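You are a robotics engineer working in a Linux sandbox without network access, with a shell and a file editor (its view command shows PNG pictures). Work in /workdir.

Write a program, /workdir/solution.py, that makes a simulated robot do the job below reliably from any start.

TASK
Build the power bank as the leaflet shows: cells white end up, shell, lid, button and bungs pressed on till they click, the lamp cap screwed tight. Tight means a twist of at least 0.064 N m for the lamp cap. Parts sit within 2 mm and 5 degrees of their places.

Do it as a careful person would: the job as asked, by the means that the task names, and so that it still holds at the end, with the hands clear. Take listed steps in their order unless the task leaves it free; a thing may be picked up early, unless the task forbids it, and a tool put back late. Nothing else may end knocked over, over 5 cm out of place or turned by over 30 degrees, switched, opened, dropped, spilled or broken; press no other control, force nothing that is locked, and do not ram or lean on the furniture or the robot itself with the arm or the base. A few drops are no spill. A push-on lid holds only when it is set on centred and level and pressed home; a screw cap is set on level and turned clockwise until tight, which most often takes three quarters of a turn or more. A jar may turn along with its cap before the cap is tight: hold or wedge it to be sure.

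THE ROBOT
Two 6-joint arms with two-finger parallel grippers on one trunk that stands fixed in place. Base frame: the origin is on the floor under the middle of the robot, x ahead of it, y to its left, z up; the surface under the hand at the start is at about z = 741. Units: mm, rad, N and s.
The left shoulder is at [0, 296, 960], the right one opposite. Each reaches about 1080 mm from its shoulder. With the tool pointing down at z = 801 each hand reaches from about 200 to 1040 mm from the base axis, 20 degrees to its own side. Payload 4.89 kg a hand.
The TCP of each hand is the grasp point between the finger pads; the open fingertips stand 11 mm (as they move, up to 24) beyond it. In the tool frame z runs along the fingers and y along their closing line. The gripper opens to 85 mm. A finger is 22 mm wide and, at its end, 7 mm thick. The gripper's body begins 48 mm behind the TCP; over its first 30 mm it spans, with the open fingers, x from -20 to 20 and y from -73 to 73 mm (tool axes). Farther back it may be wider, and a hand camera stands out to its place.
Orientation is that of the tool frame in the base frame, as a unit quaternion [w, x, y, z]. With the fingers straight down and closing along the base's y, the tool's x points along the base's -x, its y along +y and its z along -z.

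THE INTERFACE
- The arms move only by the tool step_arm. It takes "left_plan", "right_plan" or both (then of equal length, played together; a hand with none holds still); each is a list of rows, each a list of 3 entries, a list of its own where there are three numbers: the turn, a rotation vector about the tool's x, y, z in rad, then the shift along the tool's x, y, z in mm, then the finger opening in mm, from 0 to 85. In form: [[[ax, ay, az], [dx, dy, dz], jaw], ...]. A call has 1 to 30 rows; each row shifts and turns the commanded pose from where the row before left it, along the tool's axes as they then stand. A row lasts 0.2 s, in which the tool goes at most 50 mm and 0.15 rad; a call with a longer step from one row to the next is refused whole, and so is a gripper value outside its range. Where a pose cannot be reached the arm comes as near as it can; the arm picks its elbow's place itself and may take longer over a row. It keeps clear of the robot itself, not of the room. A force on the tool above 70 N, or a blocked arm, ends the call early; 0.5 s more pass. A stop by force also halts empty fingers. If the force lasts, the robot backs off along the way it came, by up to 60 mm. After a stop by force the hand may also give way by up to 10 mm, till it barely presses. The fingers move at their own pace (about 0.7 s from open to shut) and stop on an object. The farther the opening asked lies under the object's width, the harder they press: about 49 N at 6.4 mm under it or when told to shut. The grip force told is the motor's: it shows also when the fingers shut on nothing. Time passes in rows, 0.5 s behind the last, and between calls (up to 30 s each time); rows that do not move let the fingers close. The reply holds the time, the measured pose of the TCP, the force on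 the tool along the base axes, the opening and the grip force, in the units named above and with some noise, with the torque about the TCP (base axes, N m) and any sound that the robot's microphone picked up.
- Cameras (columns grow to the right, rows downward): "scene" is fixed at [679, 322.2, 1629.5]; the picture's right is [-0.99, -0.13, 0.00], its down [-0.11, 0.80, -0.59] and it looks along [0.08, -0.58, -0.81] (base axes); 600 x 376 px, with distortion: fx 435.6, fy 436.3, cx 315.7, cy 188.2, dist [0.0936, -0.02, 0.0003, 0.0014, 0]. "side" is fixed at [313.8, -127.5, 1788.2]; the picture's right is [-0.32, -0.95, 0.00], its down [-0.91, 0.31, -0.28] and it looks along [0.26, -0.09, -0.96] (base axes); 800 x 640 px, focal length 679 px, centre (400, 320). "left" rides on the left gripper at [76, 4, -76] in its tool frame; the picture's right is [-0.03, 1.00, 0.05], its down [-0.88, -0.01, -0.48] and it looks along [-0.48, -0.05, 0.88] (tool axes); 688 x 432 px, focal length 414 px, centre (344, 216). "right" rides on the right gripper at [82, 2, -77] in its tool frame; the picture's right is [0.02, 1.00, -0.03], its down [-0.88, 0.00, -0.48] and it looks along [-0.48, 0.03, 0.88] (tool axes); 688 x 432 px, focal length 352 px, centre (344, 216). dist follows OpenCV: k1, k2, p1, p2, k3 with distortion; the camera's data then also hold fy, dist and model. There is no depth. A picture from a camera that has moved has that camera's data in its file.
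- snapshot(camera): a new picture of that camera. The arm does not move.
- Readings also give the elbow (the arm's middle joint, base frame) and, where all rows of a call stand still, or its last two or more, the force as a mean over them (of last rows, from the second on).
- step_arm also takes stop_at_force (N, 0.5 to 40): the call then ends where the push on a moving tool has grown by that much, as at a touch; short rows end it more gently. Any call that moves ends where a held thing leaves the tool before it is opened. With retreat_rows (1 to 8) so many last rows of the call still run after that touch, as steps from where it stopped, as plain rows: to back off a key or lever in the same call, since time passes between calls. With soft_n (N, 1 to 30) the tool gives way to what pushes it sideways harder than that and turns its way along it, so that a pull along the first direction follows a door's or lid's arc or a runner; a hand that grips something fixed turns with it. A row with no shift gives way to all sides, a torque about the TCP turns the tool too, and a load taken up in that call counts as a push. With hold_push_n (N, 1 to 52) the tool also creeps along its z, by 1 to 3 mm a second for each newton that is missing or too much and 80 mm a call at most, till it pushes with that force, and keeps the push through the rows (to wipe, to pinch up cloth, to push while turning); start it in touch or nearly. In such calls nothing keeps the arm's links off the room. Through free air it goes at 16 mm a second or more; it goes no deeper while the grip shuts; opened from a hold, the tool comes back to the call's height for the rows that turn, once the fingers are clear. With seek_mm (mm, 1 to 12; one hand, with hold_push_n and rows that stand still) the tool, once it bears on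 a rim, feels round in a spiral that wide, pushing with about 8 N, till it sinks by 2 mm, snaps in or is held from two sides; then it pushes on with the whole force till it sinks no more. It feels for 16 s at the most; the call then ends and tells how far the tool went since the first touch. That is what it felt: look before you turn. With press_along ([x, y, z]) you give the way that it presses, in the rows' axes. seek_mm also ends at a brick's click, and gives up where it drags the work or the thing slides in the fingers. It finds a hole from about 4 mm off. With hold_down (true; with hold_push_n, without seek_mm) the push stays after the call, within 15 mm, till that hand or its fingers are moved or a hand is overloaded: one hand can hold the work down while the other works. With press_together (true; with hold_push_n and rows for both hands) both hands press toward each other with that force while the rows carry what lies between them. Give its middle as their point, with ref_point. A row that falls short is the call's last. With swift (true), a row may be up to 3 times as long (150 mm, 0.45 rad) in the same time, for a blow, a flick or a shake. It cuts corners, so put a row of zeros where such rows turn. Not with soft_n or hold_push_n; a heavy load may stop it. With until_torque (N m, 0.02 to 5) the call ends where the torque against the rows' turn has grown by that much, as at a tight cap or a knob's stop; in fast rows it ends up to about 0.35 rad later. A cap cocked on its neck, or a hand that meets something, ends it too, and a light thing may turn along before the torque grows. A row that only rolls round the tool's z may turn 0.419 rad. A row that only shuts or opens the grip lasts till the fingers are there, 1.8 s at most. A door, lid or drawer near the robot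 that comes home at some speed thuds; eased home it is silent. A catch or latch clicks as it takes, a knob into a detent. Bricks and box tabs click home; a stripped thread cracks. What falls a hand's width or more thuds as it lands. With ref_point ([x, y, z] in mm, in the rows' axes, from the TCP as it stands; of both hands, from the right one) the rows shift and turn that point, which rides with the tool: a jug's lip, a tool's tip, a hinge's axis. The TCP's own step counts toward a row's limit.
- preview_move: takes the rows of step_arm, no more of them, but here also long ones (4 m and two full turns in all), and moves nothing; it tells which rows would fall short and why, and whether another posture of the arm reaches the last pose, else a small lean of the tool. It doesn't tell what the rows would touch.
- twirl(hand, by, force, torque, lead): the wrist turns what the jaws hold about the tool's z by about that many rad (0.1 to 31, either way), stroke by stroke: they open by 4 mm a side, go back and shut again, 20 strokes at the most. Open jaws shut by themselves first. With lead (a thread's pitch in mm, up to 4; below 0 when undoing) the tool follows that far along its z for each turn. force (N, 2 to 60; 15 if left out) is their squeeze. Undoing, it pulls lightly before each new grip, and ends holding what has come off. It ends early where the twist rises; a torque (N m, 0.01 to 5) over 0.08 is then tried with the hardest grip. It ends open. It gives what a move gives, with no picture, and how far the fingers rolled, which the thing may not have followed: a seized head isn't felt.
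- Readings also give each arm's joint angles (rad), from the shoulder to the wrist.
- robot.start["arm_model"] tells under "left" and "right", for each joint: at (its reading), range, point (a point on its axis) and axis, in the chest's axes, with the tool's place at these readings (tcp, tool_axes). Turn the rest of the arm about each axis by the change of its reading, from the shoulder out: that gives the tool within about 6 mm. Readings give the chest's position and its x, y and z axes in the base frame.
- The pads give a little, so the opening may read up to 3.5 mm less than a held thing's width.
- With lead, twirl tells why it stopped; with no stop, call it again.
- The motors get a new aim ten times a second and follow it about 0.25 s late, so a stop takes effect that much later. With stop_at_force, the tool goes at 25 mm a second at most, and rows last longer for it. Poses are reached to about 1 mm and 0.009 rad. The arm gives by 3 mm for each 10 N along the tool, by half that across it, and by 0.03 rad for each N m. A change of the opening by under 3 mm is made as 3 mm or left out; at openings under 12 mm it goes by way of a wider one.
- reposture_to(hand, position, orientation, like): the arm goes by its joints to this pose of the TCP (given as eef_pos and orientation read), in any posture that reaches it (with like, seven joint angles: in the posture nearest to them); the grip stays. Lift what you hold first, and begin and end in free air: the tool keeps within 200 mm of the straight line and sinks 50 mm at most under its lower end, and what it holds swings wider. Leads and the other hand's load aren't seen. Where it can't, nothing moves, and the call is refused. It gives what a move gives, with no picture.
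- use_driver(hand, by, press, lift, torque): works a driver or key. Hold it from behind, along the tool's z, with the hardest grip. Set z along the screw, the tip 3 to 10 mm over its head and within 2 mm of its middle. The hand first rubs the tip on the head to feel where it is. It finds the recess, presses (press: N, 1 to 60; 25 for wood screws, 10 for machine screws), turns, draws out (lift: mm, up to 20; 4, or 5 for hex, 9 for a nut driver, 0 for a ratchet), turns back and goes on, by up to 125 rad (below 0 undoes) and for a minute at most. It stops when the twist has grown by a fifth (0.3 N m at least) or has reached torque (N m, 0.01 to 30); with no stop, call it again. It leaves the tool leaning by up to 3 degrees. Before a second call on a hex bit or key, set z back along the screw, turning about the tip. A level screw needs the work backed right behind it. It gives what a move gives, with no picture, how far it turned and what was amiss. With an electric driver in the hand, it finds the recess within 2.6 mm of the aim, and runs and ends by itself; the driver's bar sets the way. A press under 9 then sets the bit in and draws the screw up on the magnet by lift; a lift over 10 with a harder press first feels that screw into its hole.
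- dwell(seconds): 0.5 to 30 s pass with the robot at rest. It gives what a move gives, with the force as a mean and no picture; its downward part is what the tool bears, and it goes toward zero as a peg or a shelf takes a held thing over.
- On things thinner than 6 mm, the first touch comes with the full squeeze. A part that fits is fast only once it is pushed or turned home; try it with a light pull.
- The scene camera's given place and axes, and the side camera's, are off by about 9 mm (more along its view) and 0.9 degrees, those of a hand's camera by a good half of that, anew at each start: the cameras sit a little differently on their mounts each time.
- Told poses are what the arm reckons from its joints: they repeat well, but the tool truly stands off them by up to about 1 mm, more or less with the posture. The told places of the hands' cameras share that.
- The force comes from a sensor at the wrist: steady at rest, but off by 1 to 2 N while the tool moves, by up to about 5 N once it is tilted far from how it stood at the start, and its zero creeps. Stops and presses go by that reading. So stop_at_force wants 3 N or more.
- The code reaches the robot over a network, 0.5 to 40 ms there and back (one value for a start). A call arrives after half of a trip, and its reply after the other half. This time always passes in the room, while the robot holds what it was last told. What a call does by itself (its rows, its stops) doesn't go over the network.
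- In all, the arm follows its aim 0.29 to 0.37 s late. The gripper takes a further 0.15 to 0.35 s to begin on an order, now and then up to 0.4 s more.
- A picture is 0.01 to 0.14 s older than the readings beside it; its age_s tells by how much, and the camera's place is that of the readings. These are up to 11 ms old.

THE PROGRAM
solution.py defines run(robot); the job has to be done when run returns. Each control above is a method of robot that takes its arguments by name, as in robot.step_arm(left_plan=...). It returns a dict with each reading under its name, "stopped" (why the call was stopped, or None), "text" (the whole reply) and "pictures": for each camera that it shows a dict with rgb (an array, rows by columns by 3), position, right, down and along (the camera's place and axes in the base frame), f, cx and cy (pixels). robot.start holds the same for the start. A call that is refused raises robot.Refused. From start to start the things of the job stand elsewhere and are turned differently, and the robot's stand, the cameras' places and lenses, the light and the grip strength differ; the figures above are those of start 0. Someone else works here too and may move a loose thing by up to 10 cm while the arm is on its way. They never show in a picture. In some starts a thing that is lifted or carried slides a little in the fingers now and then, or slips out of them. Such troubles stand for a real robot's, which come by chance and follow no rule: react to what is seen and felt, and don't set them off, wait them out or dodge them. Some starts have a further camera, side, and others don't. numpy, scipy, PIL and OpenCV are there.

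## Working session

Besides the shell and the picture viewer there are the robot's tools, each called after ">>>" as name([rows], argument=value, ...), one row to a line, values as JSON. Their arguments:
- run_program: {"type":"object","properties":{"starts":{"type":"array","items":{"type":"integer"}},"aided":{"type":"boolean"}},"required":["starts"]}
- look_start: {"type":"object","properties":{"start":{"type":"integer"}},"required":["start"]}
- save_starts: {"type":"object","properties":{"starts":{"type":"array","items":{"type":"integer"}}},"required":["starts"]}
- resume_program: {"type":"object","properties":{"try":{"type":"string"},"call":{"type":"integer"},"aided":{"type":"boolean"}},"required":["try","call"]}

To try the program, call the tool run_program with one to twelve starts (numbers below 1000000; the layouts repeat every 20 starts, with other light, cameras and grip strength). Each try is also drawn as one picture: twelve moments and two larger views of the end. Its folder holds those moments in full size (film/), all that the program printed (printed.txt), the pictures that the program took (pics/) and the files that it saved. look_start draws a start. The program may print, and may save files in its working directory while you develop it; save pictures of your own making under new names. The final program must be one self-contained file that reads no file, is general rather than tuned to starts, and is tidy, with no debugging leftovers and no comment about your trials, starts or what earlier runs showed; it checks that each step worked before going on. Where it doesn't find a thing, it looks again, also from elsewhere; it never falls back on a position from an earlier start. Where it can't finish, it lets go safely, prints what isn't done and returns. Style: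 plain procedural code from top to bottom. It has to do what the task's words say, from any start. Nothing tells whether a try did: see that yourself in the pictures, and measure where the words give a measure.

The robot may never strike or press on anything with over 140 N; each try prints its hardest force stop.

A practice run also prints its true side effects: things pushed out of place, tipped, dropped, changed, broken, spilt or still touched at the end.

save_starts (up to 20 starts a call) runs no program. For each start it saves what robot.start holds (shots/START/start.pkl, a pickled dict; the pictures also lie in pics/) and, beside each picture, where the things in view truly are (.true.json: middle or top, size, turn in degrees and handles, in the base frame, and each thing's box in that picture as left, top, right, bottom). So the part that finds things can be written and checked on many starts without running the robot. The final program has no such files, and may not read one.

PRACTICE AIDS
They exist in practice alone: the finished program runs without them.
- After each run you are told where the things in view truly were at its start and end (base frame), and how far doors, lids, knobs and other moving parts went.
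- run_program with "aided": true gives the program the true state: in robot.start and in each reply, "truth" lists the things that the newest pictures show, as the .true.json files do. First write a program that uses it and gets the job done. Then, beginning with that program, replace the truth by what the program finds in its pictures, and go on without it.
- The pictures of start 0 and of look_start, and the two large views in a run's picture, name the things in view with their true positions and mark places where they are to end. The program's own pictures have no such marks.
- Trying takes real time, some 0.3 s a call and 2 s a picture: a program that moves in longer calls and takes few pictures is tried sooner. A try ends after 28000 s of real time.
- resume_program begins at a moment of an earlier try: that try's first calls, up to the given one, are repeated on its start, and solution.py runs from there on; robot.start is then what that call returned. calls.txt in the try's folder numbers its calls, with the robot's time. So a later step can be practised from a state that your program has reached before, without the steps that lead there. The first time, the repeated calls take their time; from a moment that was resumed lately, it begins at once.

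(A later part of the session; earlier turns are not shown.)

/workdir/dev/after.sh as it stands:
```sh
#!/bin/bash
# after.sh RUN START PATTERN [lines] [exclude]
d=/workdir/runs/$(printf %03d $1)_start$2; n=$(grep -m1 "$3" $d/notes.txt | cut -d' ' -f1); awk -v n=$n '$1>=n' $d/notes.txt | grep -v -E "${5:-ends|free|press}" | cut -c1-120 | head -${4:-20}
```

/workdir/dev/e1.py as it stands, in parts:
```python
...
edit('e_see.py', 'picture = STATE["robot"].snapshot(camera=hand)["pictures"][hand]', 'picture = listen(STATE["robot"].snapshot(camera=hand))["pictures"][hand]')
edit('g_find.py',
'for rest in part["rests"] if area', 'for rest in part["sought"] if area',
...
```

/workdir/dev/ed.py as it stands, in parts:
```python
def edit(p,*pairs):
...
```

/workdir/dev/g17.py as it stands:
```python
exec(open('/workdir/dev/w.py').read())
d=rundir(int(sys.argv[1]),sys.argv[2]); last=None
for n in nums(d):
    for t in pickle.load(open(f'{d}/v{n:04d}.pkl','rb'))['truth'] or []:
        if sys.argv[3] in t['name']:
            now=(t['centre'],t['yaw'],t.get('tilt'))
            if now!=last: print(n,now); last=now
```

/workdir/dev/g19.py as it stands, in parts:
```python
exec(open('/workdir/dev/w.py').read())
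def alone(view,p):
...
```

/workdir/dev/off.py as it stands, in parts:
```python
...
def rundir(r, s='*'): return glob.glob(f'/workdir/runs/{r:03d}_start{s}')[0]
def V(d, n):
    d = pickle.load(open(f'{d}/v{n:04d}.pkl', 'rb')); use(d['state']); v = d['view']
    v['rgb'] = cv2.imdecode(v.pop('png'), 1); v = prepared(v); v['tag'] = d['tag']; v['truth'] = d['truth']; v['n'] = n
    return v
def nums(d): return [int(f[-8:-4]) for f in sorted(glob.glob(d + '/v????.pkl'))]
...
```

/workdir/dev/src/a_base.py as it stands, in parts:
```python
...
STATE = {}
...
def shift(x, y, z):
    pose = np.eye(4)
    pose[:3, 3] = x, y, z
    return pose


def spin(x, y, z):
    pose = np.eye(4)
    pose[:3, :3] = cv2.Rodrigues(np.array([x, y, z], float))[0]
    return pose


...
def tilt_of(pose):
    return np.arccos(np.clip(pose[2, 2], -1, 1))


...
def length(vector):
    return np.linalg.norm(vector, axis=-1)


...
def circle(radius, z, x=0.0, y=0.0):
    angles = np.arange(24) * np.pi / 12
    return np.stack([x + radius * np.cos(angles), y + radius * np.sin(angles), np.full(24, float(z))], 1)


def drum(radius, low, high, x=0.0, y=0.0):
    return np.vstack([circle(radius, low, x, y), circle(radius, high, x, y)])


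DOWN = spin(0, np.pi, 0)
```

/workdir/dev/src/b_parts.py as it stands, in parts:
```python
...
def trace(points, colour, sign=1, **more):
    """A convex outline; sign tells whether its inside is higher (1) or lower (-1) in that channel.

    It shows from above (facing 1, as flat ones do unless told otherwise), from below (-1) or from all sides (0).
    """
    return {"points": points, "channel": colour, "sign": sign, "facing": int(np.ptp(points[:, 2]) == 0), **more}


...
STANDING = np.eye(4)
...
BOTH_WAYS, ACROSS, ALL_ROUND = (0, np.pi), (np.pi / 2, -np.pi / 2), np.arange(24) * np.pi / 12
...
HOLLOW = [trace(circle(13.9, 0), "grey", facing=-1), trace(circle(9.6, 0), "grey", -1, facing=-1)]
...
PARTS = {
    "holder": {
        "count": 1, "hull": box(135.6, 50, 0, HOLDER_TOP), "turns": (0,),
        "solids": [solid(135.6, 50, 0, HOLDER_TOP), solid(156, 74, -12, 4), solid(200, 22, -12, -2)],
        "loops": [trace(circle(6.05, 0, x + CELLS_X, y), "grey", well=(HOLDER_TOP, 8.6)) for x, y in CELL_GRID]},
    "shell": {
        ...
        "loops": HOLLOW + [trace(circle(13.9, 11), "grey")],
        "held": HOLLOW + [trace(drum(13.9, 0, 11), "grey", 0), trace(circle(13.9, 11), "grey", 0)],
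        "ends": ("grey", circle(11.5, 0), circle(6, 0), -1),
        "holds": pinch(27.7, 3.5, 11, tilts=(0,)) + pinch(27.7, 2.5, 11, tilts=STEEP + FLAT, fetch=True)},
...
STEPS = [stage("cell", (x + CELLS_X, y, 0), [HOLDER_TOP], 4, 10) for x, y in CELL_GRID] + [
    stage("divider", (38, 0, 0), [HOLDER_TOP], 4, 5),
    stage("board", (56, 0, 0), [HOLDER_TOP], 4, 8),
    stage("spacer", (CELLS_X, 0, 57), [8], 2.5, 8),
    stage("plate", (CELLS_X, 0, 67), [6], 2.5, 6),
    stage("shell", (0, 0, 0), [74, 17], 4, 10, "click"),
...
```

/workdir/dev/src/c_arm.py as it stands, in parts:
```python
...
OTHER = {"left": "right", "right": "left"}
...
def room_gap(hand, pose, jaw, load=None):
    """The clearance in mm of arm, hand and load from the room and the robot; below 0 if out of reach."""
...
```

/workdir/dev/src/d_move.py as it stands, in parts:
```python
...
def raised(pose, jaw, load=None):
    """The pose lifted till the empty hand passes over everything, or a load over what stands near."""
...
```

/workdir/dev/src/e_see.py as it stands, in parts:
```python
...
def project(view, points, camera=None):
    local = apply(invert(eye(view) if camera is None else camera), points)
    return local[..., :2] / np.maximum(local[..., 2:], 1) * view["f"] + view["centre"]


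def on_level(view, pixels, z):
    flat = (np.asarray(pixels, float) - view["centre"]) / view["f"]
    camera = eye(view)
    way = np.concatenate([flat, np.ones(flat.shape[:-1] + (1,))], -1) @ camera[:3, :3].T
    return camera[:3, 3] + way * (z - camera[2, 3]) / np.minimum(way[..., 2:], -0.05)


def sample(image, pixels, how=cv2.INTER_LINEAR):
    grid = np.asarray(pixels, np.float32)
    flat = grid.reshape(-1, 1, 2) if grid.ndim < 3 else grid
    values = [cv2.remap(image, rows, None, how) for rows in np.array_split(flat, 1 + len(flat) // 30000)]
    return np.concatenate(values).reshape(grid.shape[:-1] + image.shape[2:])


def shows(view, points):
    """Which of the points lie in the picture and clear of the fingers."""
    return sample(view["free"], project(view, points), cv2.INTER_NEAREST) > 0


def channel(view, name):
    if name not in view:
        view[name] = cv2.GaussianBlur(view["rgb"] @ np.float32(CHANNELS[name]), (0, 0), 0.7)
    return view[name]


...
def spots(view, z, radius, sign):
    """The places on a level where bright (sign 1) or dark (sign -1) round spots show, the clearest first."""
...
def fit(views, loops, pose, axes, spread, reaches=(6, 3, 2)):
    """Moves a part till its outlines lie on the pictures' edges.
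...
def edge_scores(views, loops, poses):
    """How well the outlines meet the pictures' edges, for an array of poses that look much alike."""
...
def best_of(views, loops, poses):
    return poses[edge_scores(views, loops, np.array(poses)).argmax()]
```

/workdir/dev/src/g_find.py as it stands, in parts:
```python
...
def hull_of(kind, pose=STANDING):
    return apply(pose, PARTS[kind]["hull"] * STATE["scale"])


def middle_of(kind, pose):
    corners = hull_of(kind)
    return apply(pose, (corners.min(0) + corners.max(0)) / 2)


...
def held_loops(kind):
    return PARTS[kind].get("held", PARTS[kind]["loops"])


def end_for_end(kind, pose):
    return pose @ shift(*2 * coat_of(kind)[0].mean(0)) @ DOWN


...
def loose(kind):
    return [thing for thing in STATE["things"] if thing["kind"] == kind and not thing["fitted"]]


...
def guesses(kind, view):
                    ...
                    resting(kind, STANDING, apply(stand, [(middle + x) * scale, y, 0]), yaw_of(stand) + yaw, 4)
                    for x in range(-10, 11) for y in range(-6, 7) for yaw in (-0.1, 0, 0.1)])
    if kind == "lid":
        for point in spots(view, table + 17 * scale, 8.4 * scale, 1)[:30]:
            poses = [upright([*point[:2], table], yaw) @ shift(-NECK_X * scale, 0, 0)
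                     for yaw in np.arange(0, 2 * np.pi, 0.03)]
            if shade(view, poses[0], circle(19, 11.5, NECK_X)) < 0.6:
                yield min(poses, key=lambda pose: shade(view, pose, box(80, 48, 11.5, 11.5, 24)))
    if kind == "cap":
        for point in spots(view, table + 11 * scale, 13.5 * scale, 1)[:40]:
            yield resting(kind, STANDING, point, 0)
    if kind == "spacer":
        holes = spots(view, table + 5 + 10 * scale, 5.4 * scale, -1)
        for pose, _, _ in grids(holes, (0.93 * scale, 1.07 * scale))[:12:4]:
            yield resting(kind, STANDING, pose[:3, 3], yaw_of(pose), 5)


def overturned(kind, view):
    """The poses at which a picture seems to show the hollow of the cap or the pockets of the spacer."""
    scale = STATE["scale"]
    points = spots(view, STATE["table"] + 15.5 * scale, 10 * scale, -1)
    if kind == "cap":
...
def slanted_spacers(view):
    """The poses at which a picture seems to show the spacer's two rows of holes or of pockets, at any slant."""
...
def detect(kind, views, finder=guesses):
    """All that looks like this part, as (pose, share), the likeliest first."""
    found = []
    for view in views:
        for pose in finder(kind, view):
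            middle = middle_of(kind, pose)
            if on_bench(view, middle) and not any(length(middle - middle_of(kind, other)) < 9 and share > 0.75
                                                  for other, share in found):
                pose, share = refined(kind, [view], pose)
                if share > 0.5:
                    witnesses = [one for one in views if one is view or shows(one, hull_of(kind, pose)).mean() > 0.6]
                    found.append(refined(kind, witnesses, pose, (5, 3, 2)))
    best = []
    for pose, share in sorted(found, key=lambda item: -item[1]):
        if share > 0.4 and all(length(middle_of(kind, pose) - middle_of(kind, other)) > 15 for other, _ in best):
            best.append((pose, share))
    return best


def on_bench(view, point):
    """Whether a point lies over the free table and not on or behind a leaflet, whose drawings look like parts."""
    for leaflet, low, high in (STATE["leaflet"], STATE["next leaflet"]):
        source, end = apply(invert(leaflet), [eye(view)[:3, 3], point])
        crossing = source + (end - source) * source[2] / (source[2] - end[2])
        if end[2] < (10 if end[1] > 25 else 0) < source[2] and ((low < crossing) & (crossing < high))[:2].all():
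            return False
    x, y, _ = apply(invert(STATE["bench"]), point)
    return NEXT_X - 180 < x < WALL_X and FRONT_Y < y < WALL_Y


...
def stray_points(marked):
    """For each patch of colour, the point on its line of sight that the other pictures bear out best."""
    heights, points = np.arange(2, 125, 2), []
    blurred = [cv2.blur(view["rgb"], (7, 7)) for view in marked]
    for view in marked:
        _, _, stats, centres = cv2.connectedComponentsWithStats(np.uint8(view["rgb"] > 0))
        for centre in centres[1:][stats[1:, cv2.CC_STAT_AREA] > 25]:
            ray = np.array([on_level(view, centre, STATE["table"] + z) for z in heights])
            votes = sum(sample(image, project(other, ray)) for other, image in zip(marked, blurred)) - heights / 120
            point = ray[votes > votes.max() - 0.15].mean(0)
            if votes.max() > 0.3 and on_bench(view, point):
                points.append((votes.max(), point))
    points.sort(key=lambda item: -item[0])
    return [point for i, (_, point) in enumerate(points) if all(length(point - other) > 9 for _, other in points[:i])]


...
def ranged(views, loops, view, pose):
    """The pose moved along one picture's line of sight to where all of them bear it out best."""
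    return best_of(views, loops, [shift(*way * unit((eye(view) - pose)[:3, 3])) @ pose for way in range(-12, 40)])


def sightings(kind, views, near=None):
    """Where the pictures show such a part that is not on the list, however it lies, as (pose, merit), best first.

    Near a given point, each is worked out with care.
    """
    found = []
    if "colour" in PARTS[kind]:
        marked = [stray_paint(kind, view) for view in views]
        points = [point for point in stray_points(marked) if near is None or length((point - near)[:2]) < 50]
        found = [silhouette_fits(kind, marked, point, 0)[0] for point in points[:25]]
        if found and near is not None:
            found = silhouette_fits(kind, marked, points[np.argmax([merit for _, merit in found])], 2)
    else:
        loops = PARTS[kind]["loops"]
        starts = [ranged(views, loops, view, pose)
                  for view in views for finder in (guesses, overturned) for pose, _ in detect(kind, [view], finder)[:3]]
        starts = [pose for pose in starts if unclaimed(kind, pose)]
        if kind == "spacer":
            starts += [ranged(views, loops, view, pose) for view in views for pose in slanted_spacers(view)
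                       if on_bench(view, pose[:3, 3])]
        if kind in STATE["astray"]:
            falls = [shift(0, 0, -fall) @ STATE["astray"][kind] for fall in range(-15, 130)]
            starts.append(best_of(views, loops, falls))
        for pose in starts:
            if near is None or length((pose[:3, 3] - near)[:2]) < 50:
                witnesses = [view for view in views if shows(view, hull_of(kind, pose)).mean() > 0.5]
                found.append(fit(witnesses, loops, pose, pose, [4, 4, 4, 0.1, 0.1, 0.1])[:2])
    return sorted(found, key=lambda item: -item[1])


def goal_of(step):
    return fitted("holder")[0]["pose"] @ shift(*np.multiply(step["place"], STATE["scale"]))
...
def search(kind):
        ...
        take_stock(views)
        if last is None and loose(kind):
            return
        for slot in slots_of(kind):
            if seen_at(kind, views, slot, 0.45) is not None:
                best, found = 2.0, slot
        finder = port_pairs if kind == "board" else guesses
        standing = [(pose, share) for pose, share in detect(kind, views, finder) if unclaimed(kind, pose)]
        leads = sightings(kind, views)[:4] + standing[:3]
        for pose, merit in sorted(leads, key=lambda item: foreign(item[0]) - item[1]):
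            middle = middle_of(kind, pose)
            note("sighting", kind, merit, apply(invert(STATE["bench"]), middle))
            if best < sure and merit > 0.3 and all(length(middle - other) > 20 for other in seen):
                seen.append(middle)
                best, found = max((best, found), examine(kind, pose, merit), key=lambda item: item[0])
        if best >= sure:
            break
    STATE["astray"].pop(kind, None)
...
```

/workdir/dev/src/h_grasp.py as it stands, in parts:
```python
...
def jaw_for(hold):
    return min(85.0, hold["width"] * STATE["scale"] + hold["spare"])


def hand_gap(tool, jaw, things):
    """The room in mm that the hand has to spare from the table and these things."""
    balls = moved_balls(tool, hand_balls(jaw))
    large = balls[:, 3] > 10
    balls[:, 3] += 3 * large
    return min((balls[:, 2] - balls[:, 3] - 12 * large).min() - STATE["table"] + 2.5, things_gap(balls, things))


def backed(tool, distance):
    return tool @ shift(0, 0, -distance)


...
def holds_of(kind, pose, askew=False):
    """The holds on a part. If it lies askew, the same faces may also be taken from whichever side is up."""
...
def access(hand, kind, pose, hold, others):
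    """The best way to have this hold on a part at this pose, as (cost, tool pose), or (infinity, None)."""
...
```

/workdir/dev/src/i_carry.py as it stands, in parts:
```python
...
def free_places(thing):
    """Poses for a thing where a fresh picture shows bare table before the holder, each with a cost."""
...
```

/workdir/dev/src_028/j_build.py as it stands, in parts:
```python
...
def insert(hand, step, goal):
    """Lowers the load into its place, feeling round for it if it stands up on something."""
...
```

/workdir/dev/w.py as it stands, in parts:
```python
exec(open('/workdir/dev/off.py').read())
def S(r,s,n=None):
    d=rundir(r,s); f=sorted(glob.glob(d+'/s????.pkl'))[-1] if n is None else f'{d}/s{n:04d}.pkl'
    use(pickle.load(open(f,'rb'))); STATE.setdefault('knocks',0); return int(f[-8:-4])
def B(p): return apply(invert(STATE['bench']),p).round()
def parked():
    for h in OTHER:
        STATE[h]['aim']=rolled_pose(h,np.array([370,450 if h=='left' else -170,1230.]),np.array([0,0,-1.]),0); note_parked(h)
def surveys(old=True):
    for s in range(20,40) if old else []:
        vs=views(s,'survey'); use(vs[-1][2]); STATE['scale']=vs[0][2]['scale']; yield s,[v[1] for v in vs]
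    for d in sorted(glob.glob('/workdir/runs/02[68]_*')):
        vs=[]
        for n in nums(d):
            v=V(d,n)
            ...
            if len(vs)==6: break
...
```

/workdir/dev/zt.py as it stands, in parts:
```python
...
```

```bash
cd /workdir/dev; cat > /tmp/e.py <<'E'
import sys; sys.path.insert(0,'/workdir/dev')
from ed import edit
edit('b_parts.py','''        "held": HOLLOW + [trace(drum(13.9, 0, 11), "grey", 0), trace(circle(13.9, 11), "grey", 0)],
''','''        "held": HOLLOW + [trace(np.r_[drum(13.9, 0, 11), circle(5, 14.4)], "grey", 0),
                          trace(circle(13.9, 11), "grey", 0)],
''')
edit('g_find.py','''    points.sort(key=lambda item: -item[0])
    return [point for i, (_, point) in enumerate(points) if all(length(point - other) > 9 for _, other in points[:i])]
''','''    return distinct(points)


def distinct(voted):
    """Of (votes, point) pairs, the points that lie apart, best first."""
    points = [point for _, point in sorted(voted, key=lambda item: -item[0])]
    return [point for i, point in enumerate(points) if all(length(point - other) > 9 for other in points[:i])]


def lone_spots(views):
    """The points, at any height, where the pictures show a bright spot of the cap's size with darker ground round it."""
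    def contrast(view, points):
        inner, ring = (sample(channel(view, "grey"), project(view, points[:, None] + circle(radius * STATE["scale"], 0)))
                       for radius in (3, 19))
        return np.clip(inner.mean(1) / (np.sort(ring)[:, -3] + 1) - 1, -0.3, 0.3) * shows(view, points)

    heights, voted = np.arange(8, 125, 2), []
    for view in views:
        for point in np.vstack([spots(view, STATE["table"] + z, 10 * STATE["scale"], 1) for z in (20, 95)]):
            if contrast(view, point[None])[0] > 0.05:
                ray = np.array([on_level(view, project(view, point), STATE["table"] + z) for z in heights])
                votes = sum(contrast(other, ray) for other in views)
                point = ray[votes > votes.max() - 0.1].mean(0)
                voted += [(votes.max(), point)] if on_bench(view, point) else []
    return distinct(voted)


def tumbled_caps(views):
    """The poses at which the pictures seem to show the cap, at any height and any slant."""
    nudges = np.array([shift(x, y, z) for x in range(-6, 7, 2) for y in range(-6, 7, 2) for z in range(-15, 7, 3)])
    turns = [STANDING, DOWN] + [spin(0, 0, yaw) @ spin(0, slant, 0)
                                for slant, step in ((0.7, 3), (np.pi / 2, 1), (2.4, 3)) for yaw in ALL_ROUND[::step]]
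    for point in lone_spots(views)[:6]:
        groups = [nudges @ shift(*point) @ turn @ shift(*-middle_of("cap", STANDING)) for turn in turns]
        scores = np.array([edge_scores(views, held_loops("cap"), group) for group in groups])
        for best in np.argsort(-scores.max(1))[:2]:
            yield groups[best][scores[best].argmax()]
''',('''        if kind == "spacer":
            starts += [ranged''','''    return sorted(found, key=lambda item: -item[1])


def goal_of'''),'''        if kind == "cap":
            starts += tumbled_caps(views)
        else:
            starts += [ranged(views, loops, view, pose) for view in views for pose in slanted_spacers(view)
                       if on_bench(view, pose[:3, 3])]
        if kind in STATE["astray"]:
            falls = [shift(0, 0, -fall) @ STATE["astray"][kind] for fall in range(-15, 130)]
            starts.append(best_of(views, loops_for(kind, falls[0]), falls))
        for pose in starts:
            if near is None or length((pose[:3, 3] - near)[:2]) < 50:
                witnesses = [view for view in views if shows(view, hull_of(kind, pose)).mean() > 0.5]
                found.append(fit(witnesses, loops_for(kind, pose), pose, pose, [4, 4, 4, 0.1, 0.1, 0.1])[:2])
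''','''def end_for_end(''','''def loops_for(kind, pose):
    return held_loops(kind) if abs(pose[2, 2]) < 0.7 else PARTS[kind]["loops"]


def end_for_end(''','''        leads = sightings(kind, views)[:4] + standing[:3]
''','''        leads = apart(kind, sightings(kind, views))[:4] + standing[:3]
''',('''    best = []
    for pose, share in sorted(found''','''def on_bench'''),'''    return [(pose, share) for pose, share in apart(kind, found) if share > 0.4]


def apart(kind, found):
    """Of (pose, merit) pairs, the best at each place, best first."""
    best = []
    for pose, merit in sorted(found, key=lambda item: -item[1]):
        if all(length(middle_of(kind, pose) - middle_of(kind, other)) > 15 for other, _ in best):
            best.append((pose, merit))
    return best


''')
s=open('/workdir/dev/src/g_find.py').read().replace('apart(kind,','best_apart(kind,'); open('/workdir/dev/src/g_find.py','w').write(s)
E
python3 /tmp/e.py; cat > g18.py <<'E'
exec(open('/workdir/dev/w.py').read())
for r,s,last,c in ((67,241,1016,3),(67,241,1054,6),(67,246,770,3),(67,246,801,6),(67,241,969,3),(67,241,978,4)):
    d=rundir(r,s); N=nums(d); i=N.index(last); vs=[V(d,n) for n in N[i-c+1:i+1]]; STATE['astray']={}
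    t0=time.time(); f=best_apart('cap',sightings('cap',vs)); print(s,last,round(time.time()-t0,1),[(middle_of('cap',p).round().tolist(),round(np.degrees(tilt_of(p))),round(float(m),2)) for p,m in f[:3]])
E
python3 g18.py; ls ../runs/067_start241/s10*.pkl ../runs/067_start246/s07*.pkl | xargs -n1 basename | tr '\n' ' '
```

```text
241 1016 8.4 [([567.0, -173.0, 767.0], 50, 0.72), ([832.0, -319.0, 763.0], 12, 0.67), ([777.0, -29.0, 760.0], 177, 0.53)]
241 1054 11.6 [([578.0, -171.0, 753.0], 51, 0.46), ([761.0, -110.0, 756.0], 177, 0.44), ([771.0, -68.0, 756.0], 176, 0.44)]
246 770 7.6 [([706.0, -286.0, 845.0], 2, 0.9), ([594.0, -109.0, 751.0], 170, 0.51), ([616.0, -44.0, 765.0], 179, 0.46)]
246 801 11.3 [([706.0, -286.0, 845.0], 42, 0.76), ([626.0, -159.0, 756.0], 178, 0.55), ([635.0, -122.0, 756.0], 176, 0.54)]
241 969 8.8 [([670.0, -329.0, 758.0], 4, 1.0), ([716.0, -104.0, 761.0], 177, 0.54), ([730.0, -37.0, 777.0], 177, 0.53)]
241 978 11.2 [([879.0, -96.0, 766.0], 4, 0.96), ([669.0, -328.0, 756.0], 180, 0.86), ([876.0, -169.0, 766.0], 2, 0.68)]
s1010.pkl s0726.pkl s0731.pkl s0764.pkl 
```

```bash
cd /workdir/dev; ./after.sh 67 242 "DROP divider" 14 "ends|free|sighting|in hand"; ./after.sh 67 247 "DROP divider" 40 "ends|free|sighting|examined|in hand"
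```

```text
348 DROP divider 13 18
349 TROUBLE Trouble('the divider slipped out of the fingers') None None
355 SEEN divider 0.0 [ 0.  0.  0.  0.  4. -0.]
363 examined divider 0.93 0.84 [142.4 121.    1.1] 89.39
363 examined divider 0.43 0.84 [142.4 121.    1.2] 89.42
369 divider right 0.3 0 cost 6.19 share 1.0 [ 0.5 -0.3 -0.2  0.1 -0.1  2.8] z 1.35
376 grip -0.11 [-2.4, 1.5, 13.4]
388 down 0 0 -2.39 None
397 SEEN divider 0.0 [ 0.  0.  0. -0. -4. -0.]
406 examined divider 0.94 0.85 [ -33.3 -213.8    0.9] 89.28
406 examined divider 0.44 0.86 [ -33.3 -213.8    0.9] 89.25
412 divider right 0.3 0 cost 6.2 share 1.0 [ 0.3 -0.  -0.3  0.1 -0.   2.8] z 1.19
425 grip -0.11 [-1.4, -0.2, 19.0]
431 down 0 0 -2.77 None
302 DROP divider 25 31
303 TROUBLE Trouble('the divider slipped out of the fingers') None None
309 SEEN divider 0.0 [ 0.   0.   0.   0.  -0.3 -0. ]
324 divider right 0.3 3 cost 10.51 share 0.99 [-1.7 -0.  -0.1  0.   3.7  5.7] z 2.26
334 grip -2.93 [0.9, 0.7, -0.3]
336 TROUBLE Trouble('the divider was not gripped as it should be') None None
343 SEEN divider 0.0 [ 0.   0.   0.   0.  -0.3 -0. ]
358 divider right -0.3 0 cost 14.42 share 1.0 [ 1.   0.   0.1  0.2 -2.2  4.3] z 2.89
369 grip -2.93 [0.6, 0.6, -0.7]
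371 TROUBLE Trouble('the divider was not gripped as it should be') None None
378 SEEN divider 0.0 [ 0.   0.   0.   0.  -0.6 -0. ]
393 divider right 0.75 3 cost 25.34 share 1.0 [ 1.3 -0.1  0.3  0.  -2.4  4.4] z 2.66
402 grip -2.93 [1.7, 1.4, -0.6]
404 TROUBLE Trouble('the divider was not gripped as it should be') None None
411 SEEN divider 0.0 [ 0.   0.   0.   0.  -0.3 -0. ]
426 divider right -0.3 3 cost 29.93 share 1.0 [ 0.5  0.  -0.   0.1 -2.1  4.3] z 3.12
437 grip -2.93 [0.0, 0.7, -0.5]
439 TROUBLE Trouble('the divider was not gripped as it should be') None None
446 SEEN divider 0.0 [ 0.   0.   0.   0.  -0.3 -0. ]
462 divider right 0.75 3 cost 32.32 share 1.0 [ 1.9  0.1 -0.1  0.2 -4.   1.9] z 1.72
473 grip -2.52 [-0.3, -1.9, -0.5]
475 TROUBLE Trouble('the divider was not gripped as it should be') None None
482 SEEN divider 0.0 [ 0.   0.   0.   0.  -1.1  0. ]
497 divider right 0.3 -3 cost 37.41 share 0.98 [ 2.1 -0.1  0.2  0.  -4.1  4.7] z 1.71
502 grip 0.07 [0.3, 0.9, -0.6]
511 down 0 0 -2.85 None
520 SEEN divider 0.0 [ 0.   0.   0.   0.  -0.6 -0. ]
536 divider left -0.45 3 cost 9.77 share 1.0 [ 0.7 -0.1  1.6  0.   0.9 -0.6] z 0.13
542 grip -0.33 [2.2, -0.1, 2.1]
544 TROUBLE Trouble('the divider slipped out of the fingers') stopped in row 15 (left hand): the held thing left the too
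553 SEEN divider 0.0 [ 0.  0.  0. -0.  4. -0.]
566 divider right -0.57 0 cost 9.96 share 1.0 [-0.6 -0.2 -0.2 -0.   1.4 -1.1] z 0.26
577 grip -0.33 [1.3, 1.8, -0.2]
579 TROUBLE Trouble('the divider slipped out of the fingers') stopped in row 7 (right hand): the held thing left the too
586 SEEN divider 0.0 [ 0.  0.  0. -0.  4. -0.]
603 divider left -0.45 0 cost 9.36 share 1.0 [-1.   0.7  1.4 -0.1 -0.7 -0.8] z -0.22
609 grip -0.73 [2.5, 0.8, 1.9]
610 TROUBLE Trouble('the divider slipped out of the fingers') stopped in row 3 (left hand): the held thing left the tool
620 SEEN divider 0.0 [ 0.   0.   0.  -0.   2.6 -0. ]
637 divider left -0.45 0 cost 9.39 share 1.0 [-1.   0.7  1.2 -0.3 -0.8 -0.2] z -0.21
```

```bash
cd /workdir/dev; d=../runs/067_start247; awk '($1>=539 && $1<=544) || ($1>=574 && $1<=579) || ($1>=332 && $1<=334)' $d/log.txt | sed 's/M \[[^]]*\]//' | cut -c1-150; python3 g17.py 67 247 divider | tail -n +2| head -8; cat > g15.py <<'E'
exec(open('/workdir/dev/w.py').read())
d=rundir(67,247); v=V(d,536); print('table',STATE['table'],STATE['scale'])
d=rundir(67,242)
v=V(d,408); parked(); print(STATE['scale'])
look_at=lambda *a,**k: v; take_turn=lambda h: None
t=loose('divider')[0]
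places=free_places(t); goal=goal_of(STEPS[8])
others=[o for o in STATE['things'] if o is not t]
for hold in holds_of('divider',t['pose'],True):
    if hold['fetch'] or hold['aside']: continue
    for h in OTHER:
        b=access(h,'divider',goal,hold,others)[0]; tz=(goal@hold['grip'])[2,2]; az=(t['pose']@hold['grip'])[2,2]
        if tz<-.4 and az<-.4:
            a=min(access(h,'divider',p,hold,others)[0] for p,_ in places)
            print(h,hold['tilt'],round(hold['yaw'],1),round(a,1),round(b,1),[(round(room_gap(h,tool,jaw_for(hold))),round(room_gap(h,raised(backed(tool,60),jaw_for(hold)),jaw_for(hold))),round(hand_gap(tool,jaw_for(hold),others),1),round(hand_gap(backed(tool,60),85,others),1)) for tool in (goal@spin(0,0,u)@hold['grip'] for u in BOTH_WAYS)])
E
python3 g15.py | sed 's/np.float64//g'; python3 zt.py 67 247 4 divider:311,313,324,536
```

```text
332 step_ r  598.9 [676.6, -378.5, 795.3] F [0.1, 0.6, -0.5]  o 48.1 0.1 
333 step_ r {'stop_at_force': 6} 601.2 [671.1, -371.2, 767.1] F [0.5, 0.5, -0.3]  o 48.1 0.1 
334 step_ r  602.5 [671.1, -371.2, 767.1] F [0.9, 0.7, -0.3]  o 35.9 0.1 
539 step_ l  1125.6 [354.6, -262.4, 790.5] F [2.6, -0.2, 2.1]  o 48.5 0.0 
540 step_ l  1126.5 [353.9, -262.0, 791.3] F [2.6, -0.1, 1.8]  o 48.5 0.1 
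541 step_ l {'stop_at_force': 6} 1128.7 [342.2, -266.2, 764.3] F [2.4, -0.2, 2.2]  o 48.5 0.1 
542 step_ l  1130.2 [342.3, -266.1, 764.7] F [2.2, -0.1, 2.1]  o 38.5 15.9 
543 step_ l  1131.9 [341.6, -266.8, 789.3] F [2.1, 0.0, 1.5]  o 38.5 15.6 
544 step_ l  1135.5 [365.7, -258.8, 809.3] F [0.1, -0.5, 0.4]  o 36.6 1.2 stopped in row 15 (left hand): the held thing left the tool; the commanded p
574 step_ r  1202.1 [363.2, -251.1, 789.4] F [1.4, 1.8, -0.3]  o 48.5 0.0 
575 step_ r  1203.0 [363.2, -251.2, 789.4] F [1.5, 1.8, -0.4]  o 48.5 0.0 
576 step_ r {'stop_at_force': 6} 1205.2 [358.5, -235.3, 764.2] F [1.5, 2.0, -0.7]  o 48.5 0.1 
577 step_ r  1206.7 [358.4, -235.4, 764.7] F [1.3, 1.8, -0.2]  o 38.5 16.1 
578 step_ r  1208.4 [358.4, -235.3, 789.0] F [1.2, 1.9, -1.1]  o 38.5 15.4 
579 step_ r  1210.6 [397.5, -270.0, 813.5] F [1.4, 2.7, -0.3]  o 35.9 0.0 stopped in row 7 (right hand): the held thing left the tool; the commanded p
305 ([665.0, -361.0, 743.0], 173.0, 93)
339 ([666.0, -360.0, 743.0], 173.0, 93)
407 ([667.0, -358.0, 743.0], 173.0, 93)
442 ([668.0, -357.0, 743.0], 173.0, 94)
478 ([669.0, -358.0, 743.0], 173.0, 93)
505 ([365.0, -259.0, 785.0], -133.0, 94)
516 ([363.0, -259.0, 740.0], 22.0, 90)
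549 ([353.0, -213.0, 740.0], 106.0, 90)
table 739.3154690801008 0.9244895559795843
0.9765281599179528
  free 48 [0.25 0.28 0.32 0.35]
left 0.5 0 inf inf [(-100, -100, (6.8), (65.2)), (58, 58, (5.8), (48.0))]
right 0.5 0 inf 5.1 [(58, 58, (6.8), (65.2)), (26, 25, (5.8), (48.0))]
left 0.75 0 inf inf [(-100, -100, (6.6), (68.1)), (53, 58, (5.1), (39.6))]
right 0.75 0 inf 6.0 [(58, 28, (6.6), (68.1)), (-3, -5, (5.1), (39.6))]
left -0.45 0 0.7 inf [(-100, -100, (14.6), (70.4)), (15, 58, (-17.2), (20.1))]
right -0.45 0 0.7 inf [(2, -45, (14.6), (70.4)), (-43, -44, (-17.2), (20.1))]
left -0.57 0 0.7 inf [(-100, -100, (14.7), (76.7)), (28, 58, (-10.6), (24.6))]
right -0.57 0 0.7 inf [(16, -27, (14.7), (76.7)), (-31, -32, (-10.6), (24.6))]
left -0.75 0 inf inf [(-100, -100, (14.6), (76.6)), (43, 58, (-2.2), (31.5))]
right -0.75 0 inf inf [(40, 3, (14.6), (76.6)), (-12, -14, (-2.2), (31.5))]
left 0.5 3.1 0.7 inf [(-100, -100, (-20.1), (12.4)), (24, 58, (-16.4), (12.4))]
right 0.5 3.1 0.7 inf [(7, -38, (-20.1), (12.4)), (24, 27, (-16.4), (12.4))]
left 0.75 3.1 0.7 inf [(-100, -100, (14.6), (62.1)), (43, 58, (-2.2), (26.7))]
right 0.75 3.1 0.7 inf [(40, 3, (14.6), (62.1)), (34, 34, (-2.2), (26.7))]
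left 1.0 3.1 2.8 inf [(-100, -100, (14.3), (72.7)), (58, 58, (2.8), (44.3))]
right 1.0 3.1 2.8 0.5 [(58, 54, (14.3), (72.7)), (44, 45, (2.8), (44.3))]Traceback (most recent call last):
  File "/workdir/dev/zt.py", line 7, in <module>
    v=V(d,int(n)); t=[t for t in v['truth'] if NAMES.get(t['name'])==k]
  File "<string>", line 53, in V
FileNotFoundError: [Errno 2] No such file or directory: '/workdir/runs/067_start247/v0311.pkl'
```

View /workdir/dev/v.png

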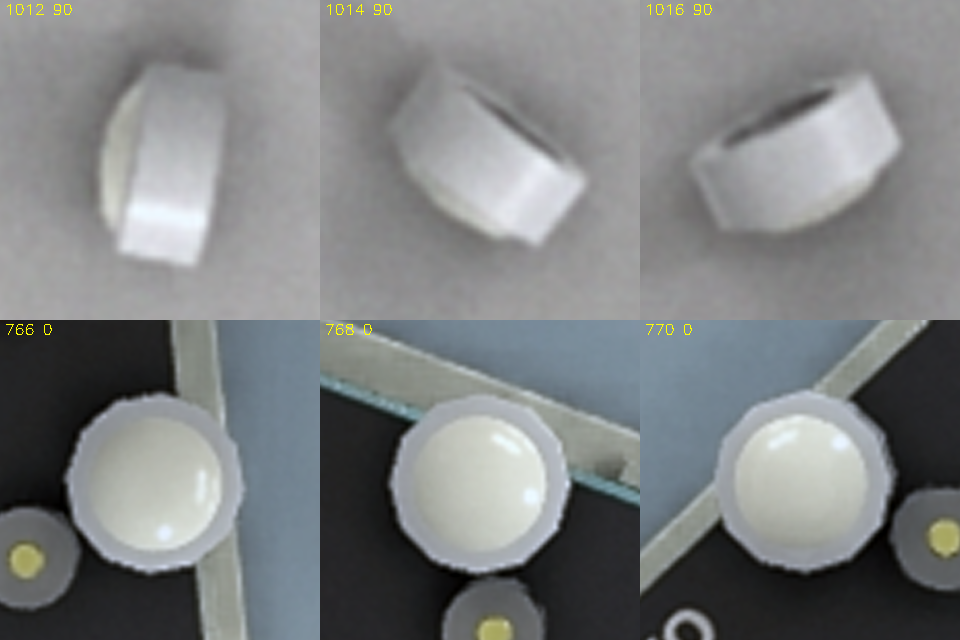

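```bash
cd /workdir/dev; ls; wc -l src/*.py
```

```text
after.sh
b1.py
b2.py
b3.py
b4.py
b5.py
b6.py
b7.py
b8.py
build.sh
c1.py
c2.py
c3.py
c4.py
c5.py
c6.py
cal1.pkl
cv.py
d1.py
d2.py
d3.py
d4.py
d5.py
d6.py
d7.py
d8.py
e1.py
ed.py
fin.py
final.py
g1.py
g10.py
g11.py
g12.py
g13.py
g14.py
g15.py
g16.py
g17.py
g18.py
g19.py
g2.py
g3.py
g4.py
g5.py
g6.py
g7.py
g8.py
g9.py
h1.py
h2.py
hook.py
k1.py
k2.py
k3.py
lean.py
lib0.py
m1.py
m2.py
m3.py
mats.pkl
mk_things.py
mkresume.py
off.py
p1.py
p2.py
p3.py
p4.py
p5.py
p6.py
p7.py
p8.py
q.py
r1.py
rep.sh
resume.py
roll.py
scene_0.png
scene_12.png
scene_18.png
scene_6.png
sheet.py
show.py
side_0.png
side_12.png
side_16.png
side_4.png
side_8.png
sol_050.py
sol_062.py
sol_066.py
src
src_028
src_043
src_044
src_049
src_050
src_060
src_066
st.py
st2.py
st3.py
st4.py
t1.py
t10.py
t11.py
t2.py
t3.py
t4.py
t5.py
t6.py
t7.py
t8.py
t9.py
t_gather.py
t_survey.py
things.pkl
tile.py
tr.py
truth.pkl
truth.py
v.png
v2.png
w.py
z.py
zb.py
zt.py
    98 src/a_base.py
   178 src/b_parts.py
   140 src/c_arm.py
   182 src/d_move.py
   230 src/e_see.py
   114 src/f_setup.py
   570 src/g_find.py
    94 src/h_grasp.py
   244 src/i_carry.py
   228 src/j_build.py
  2078 total
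```

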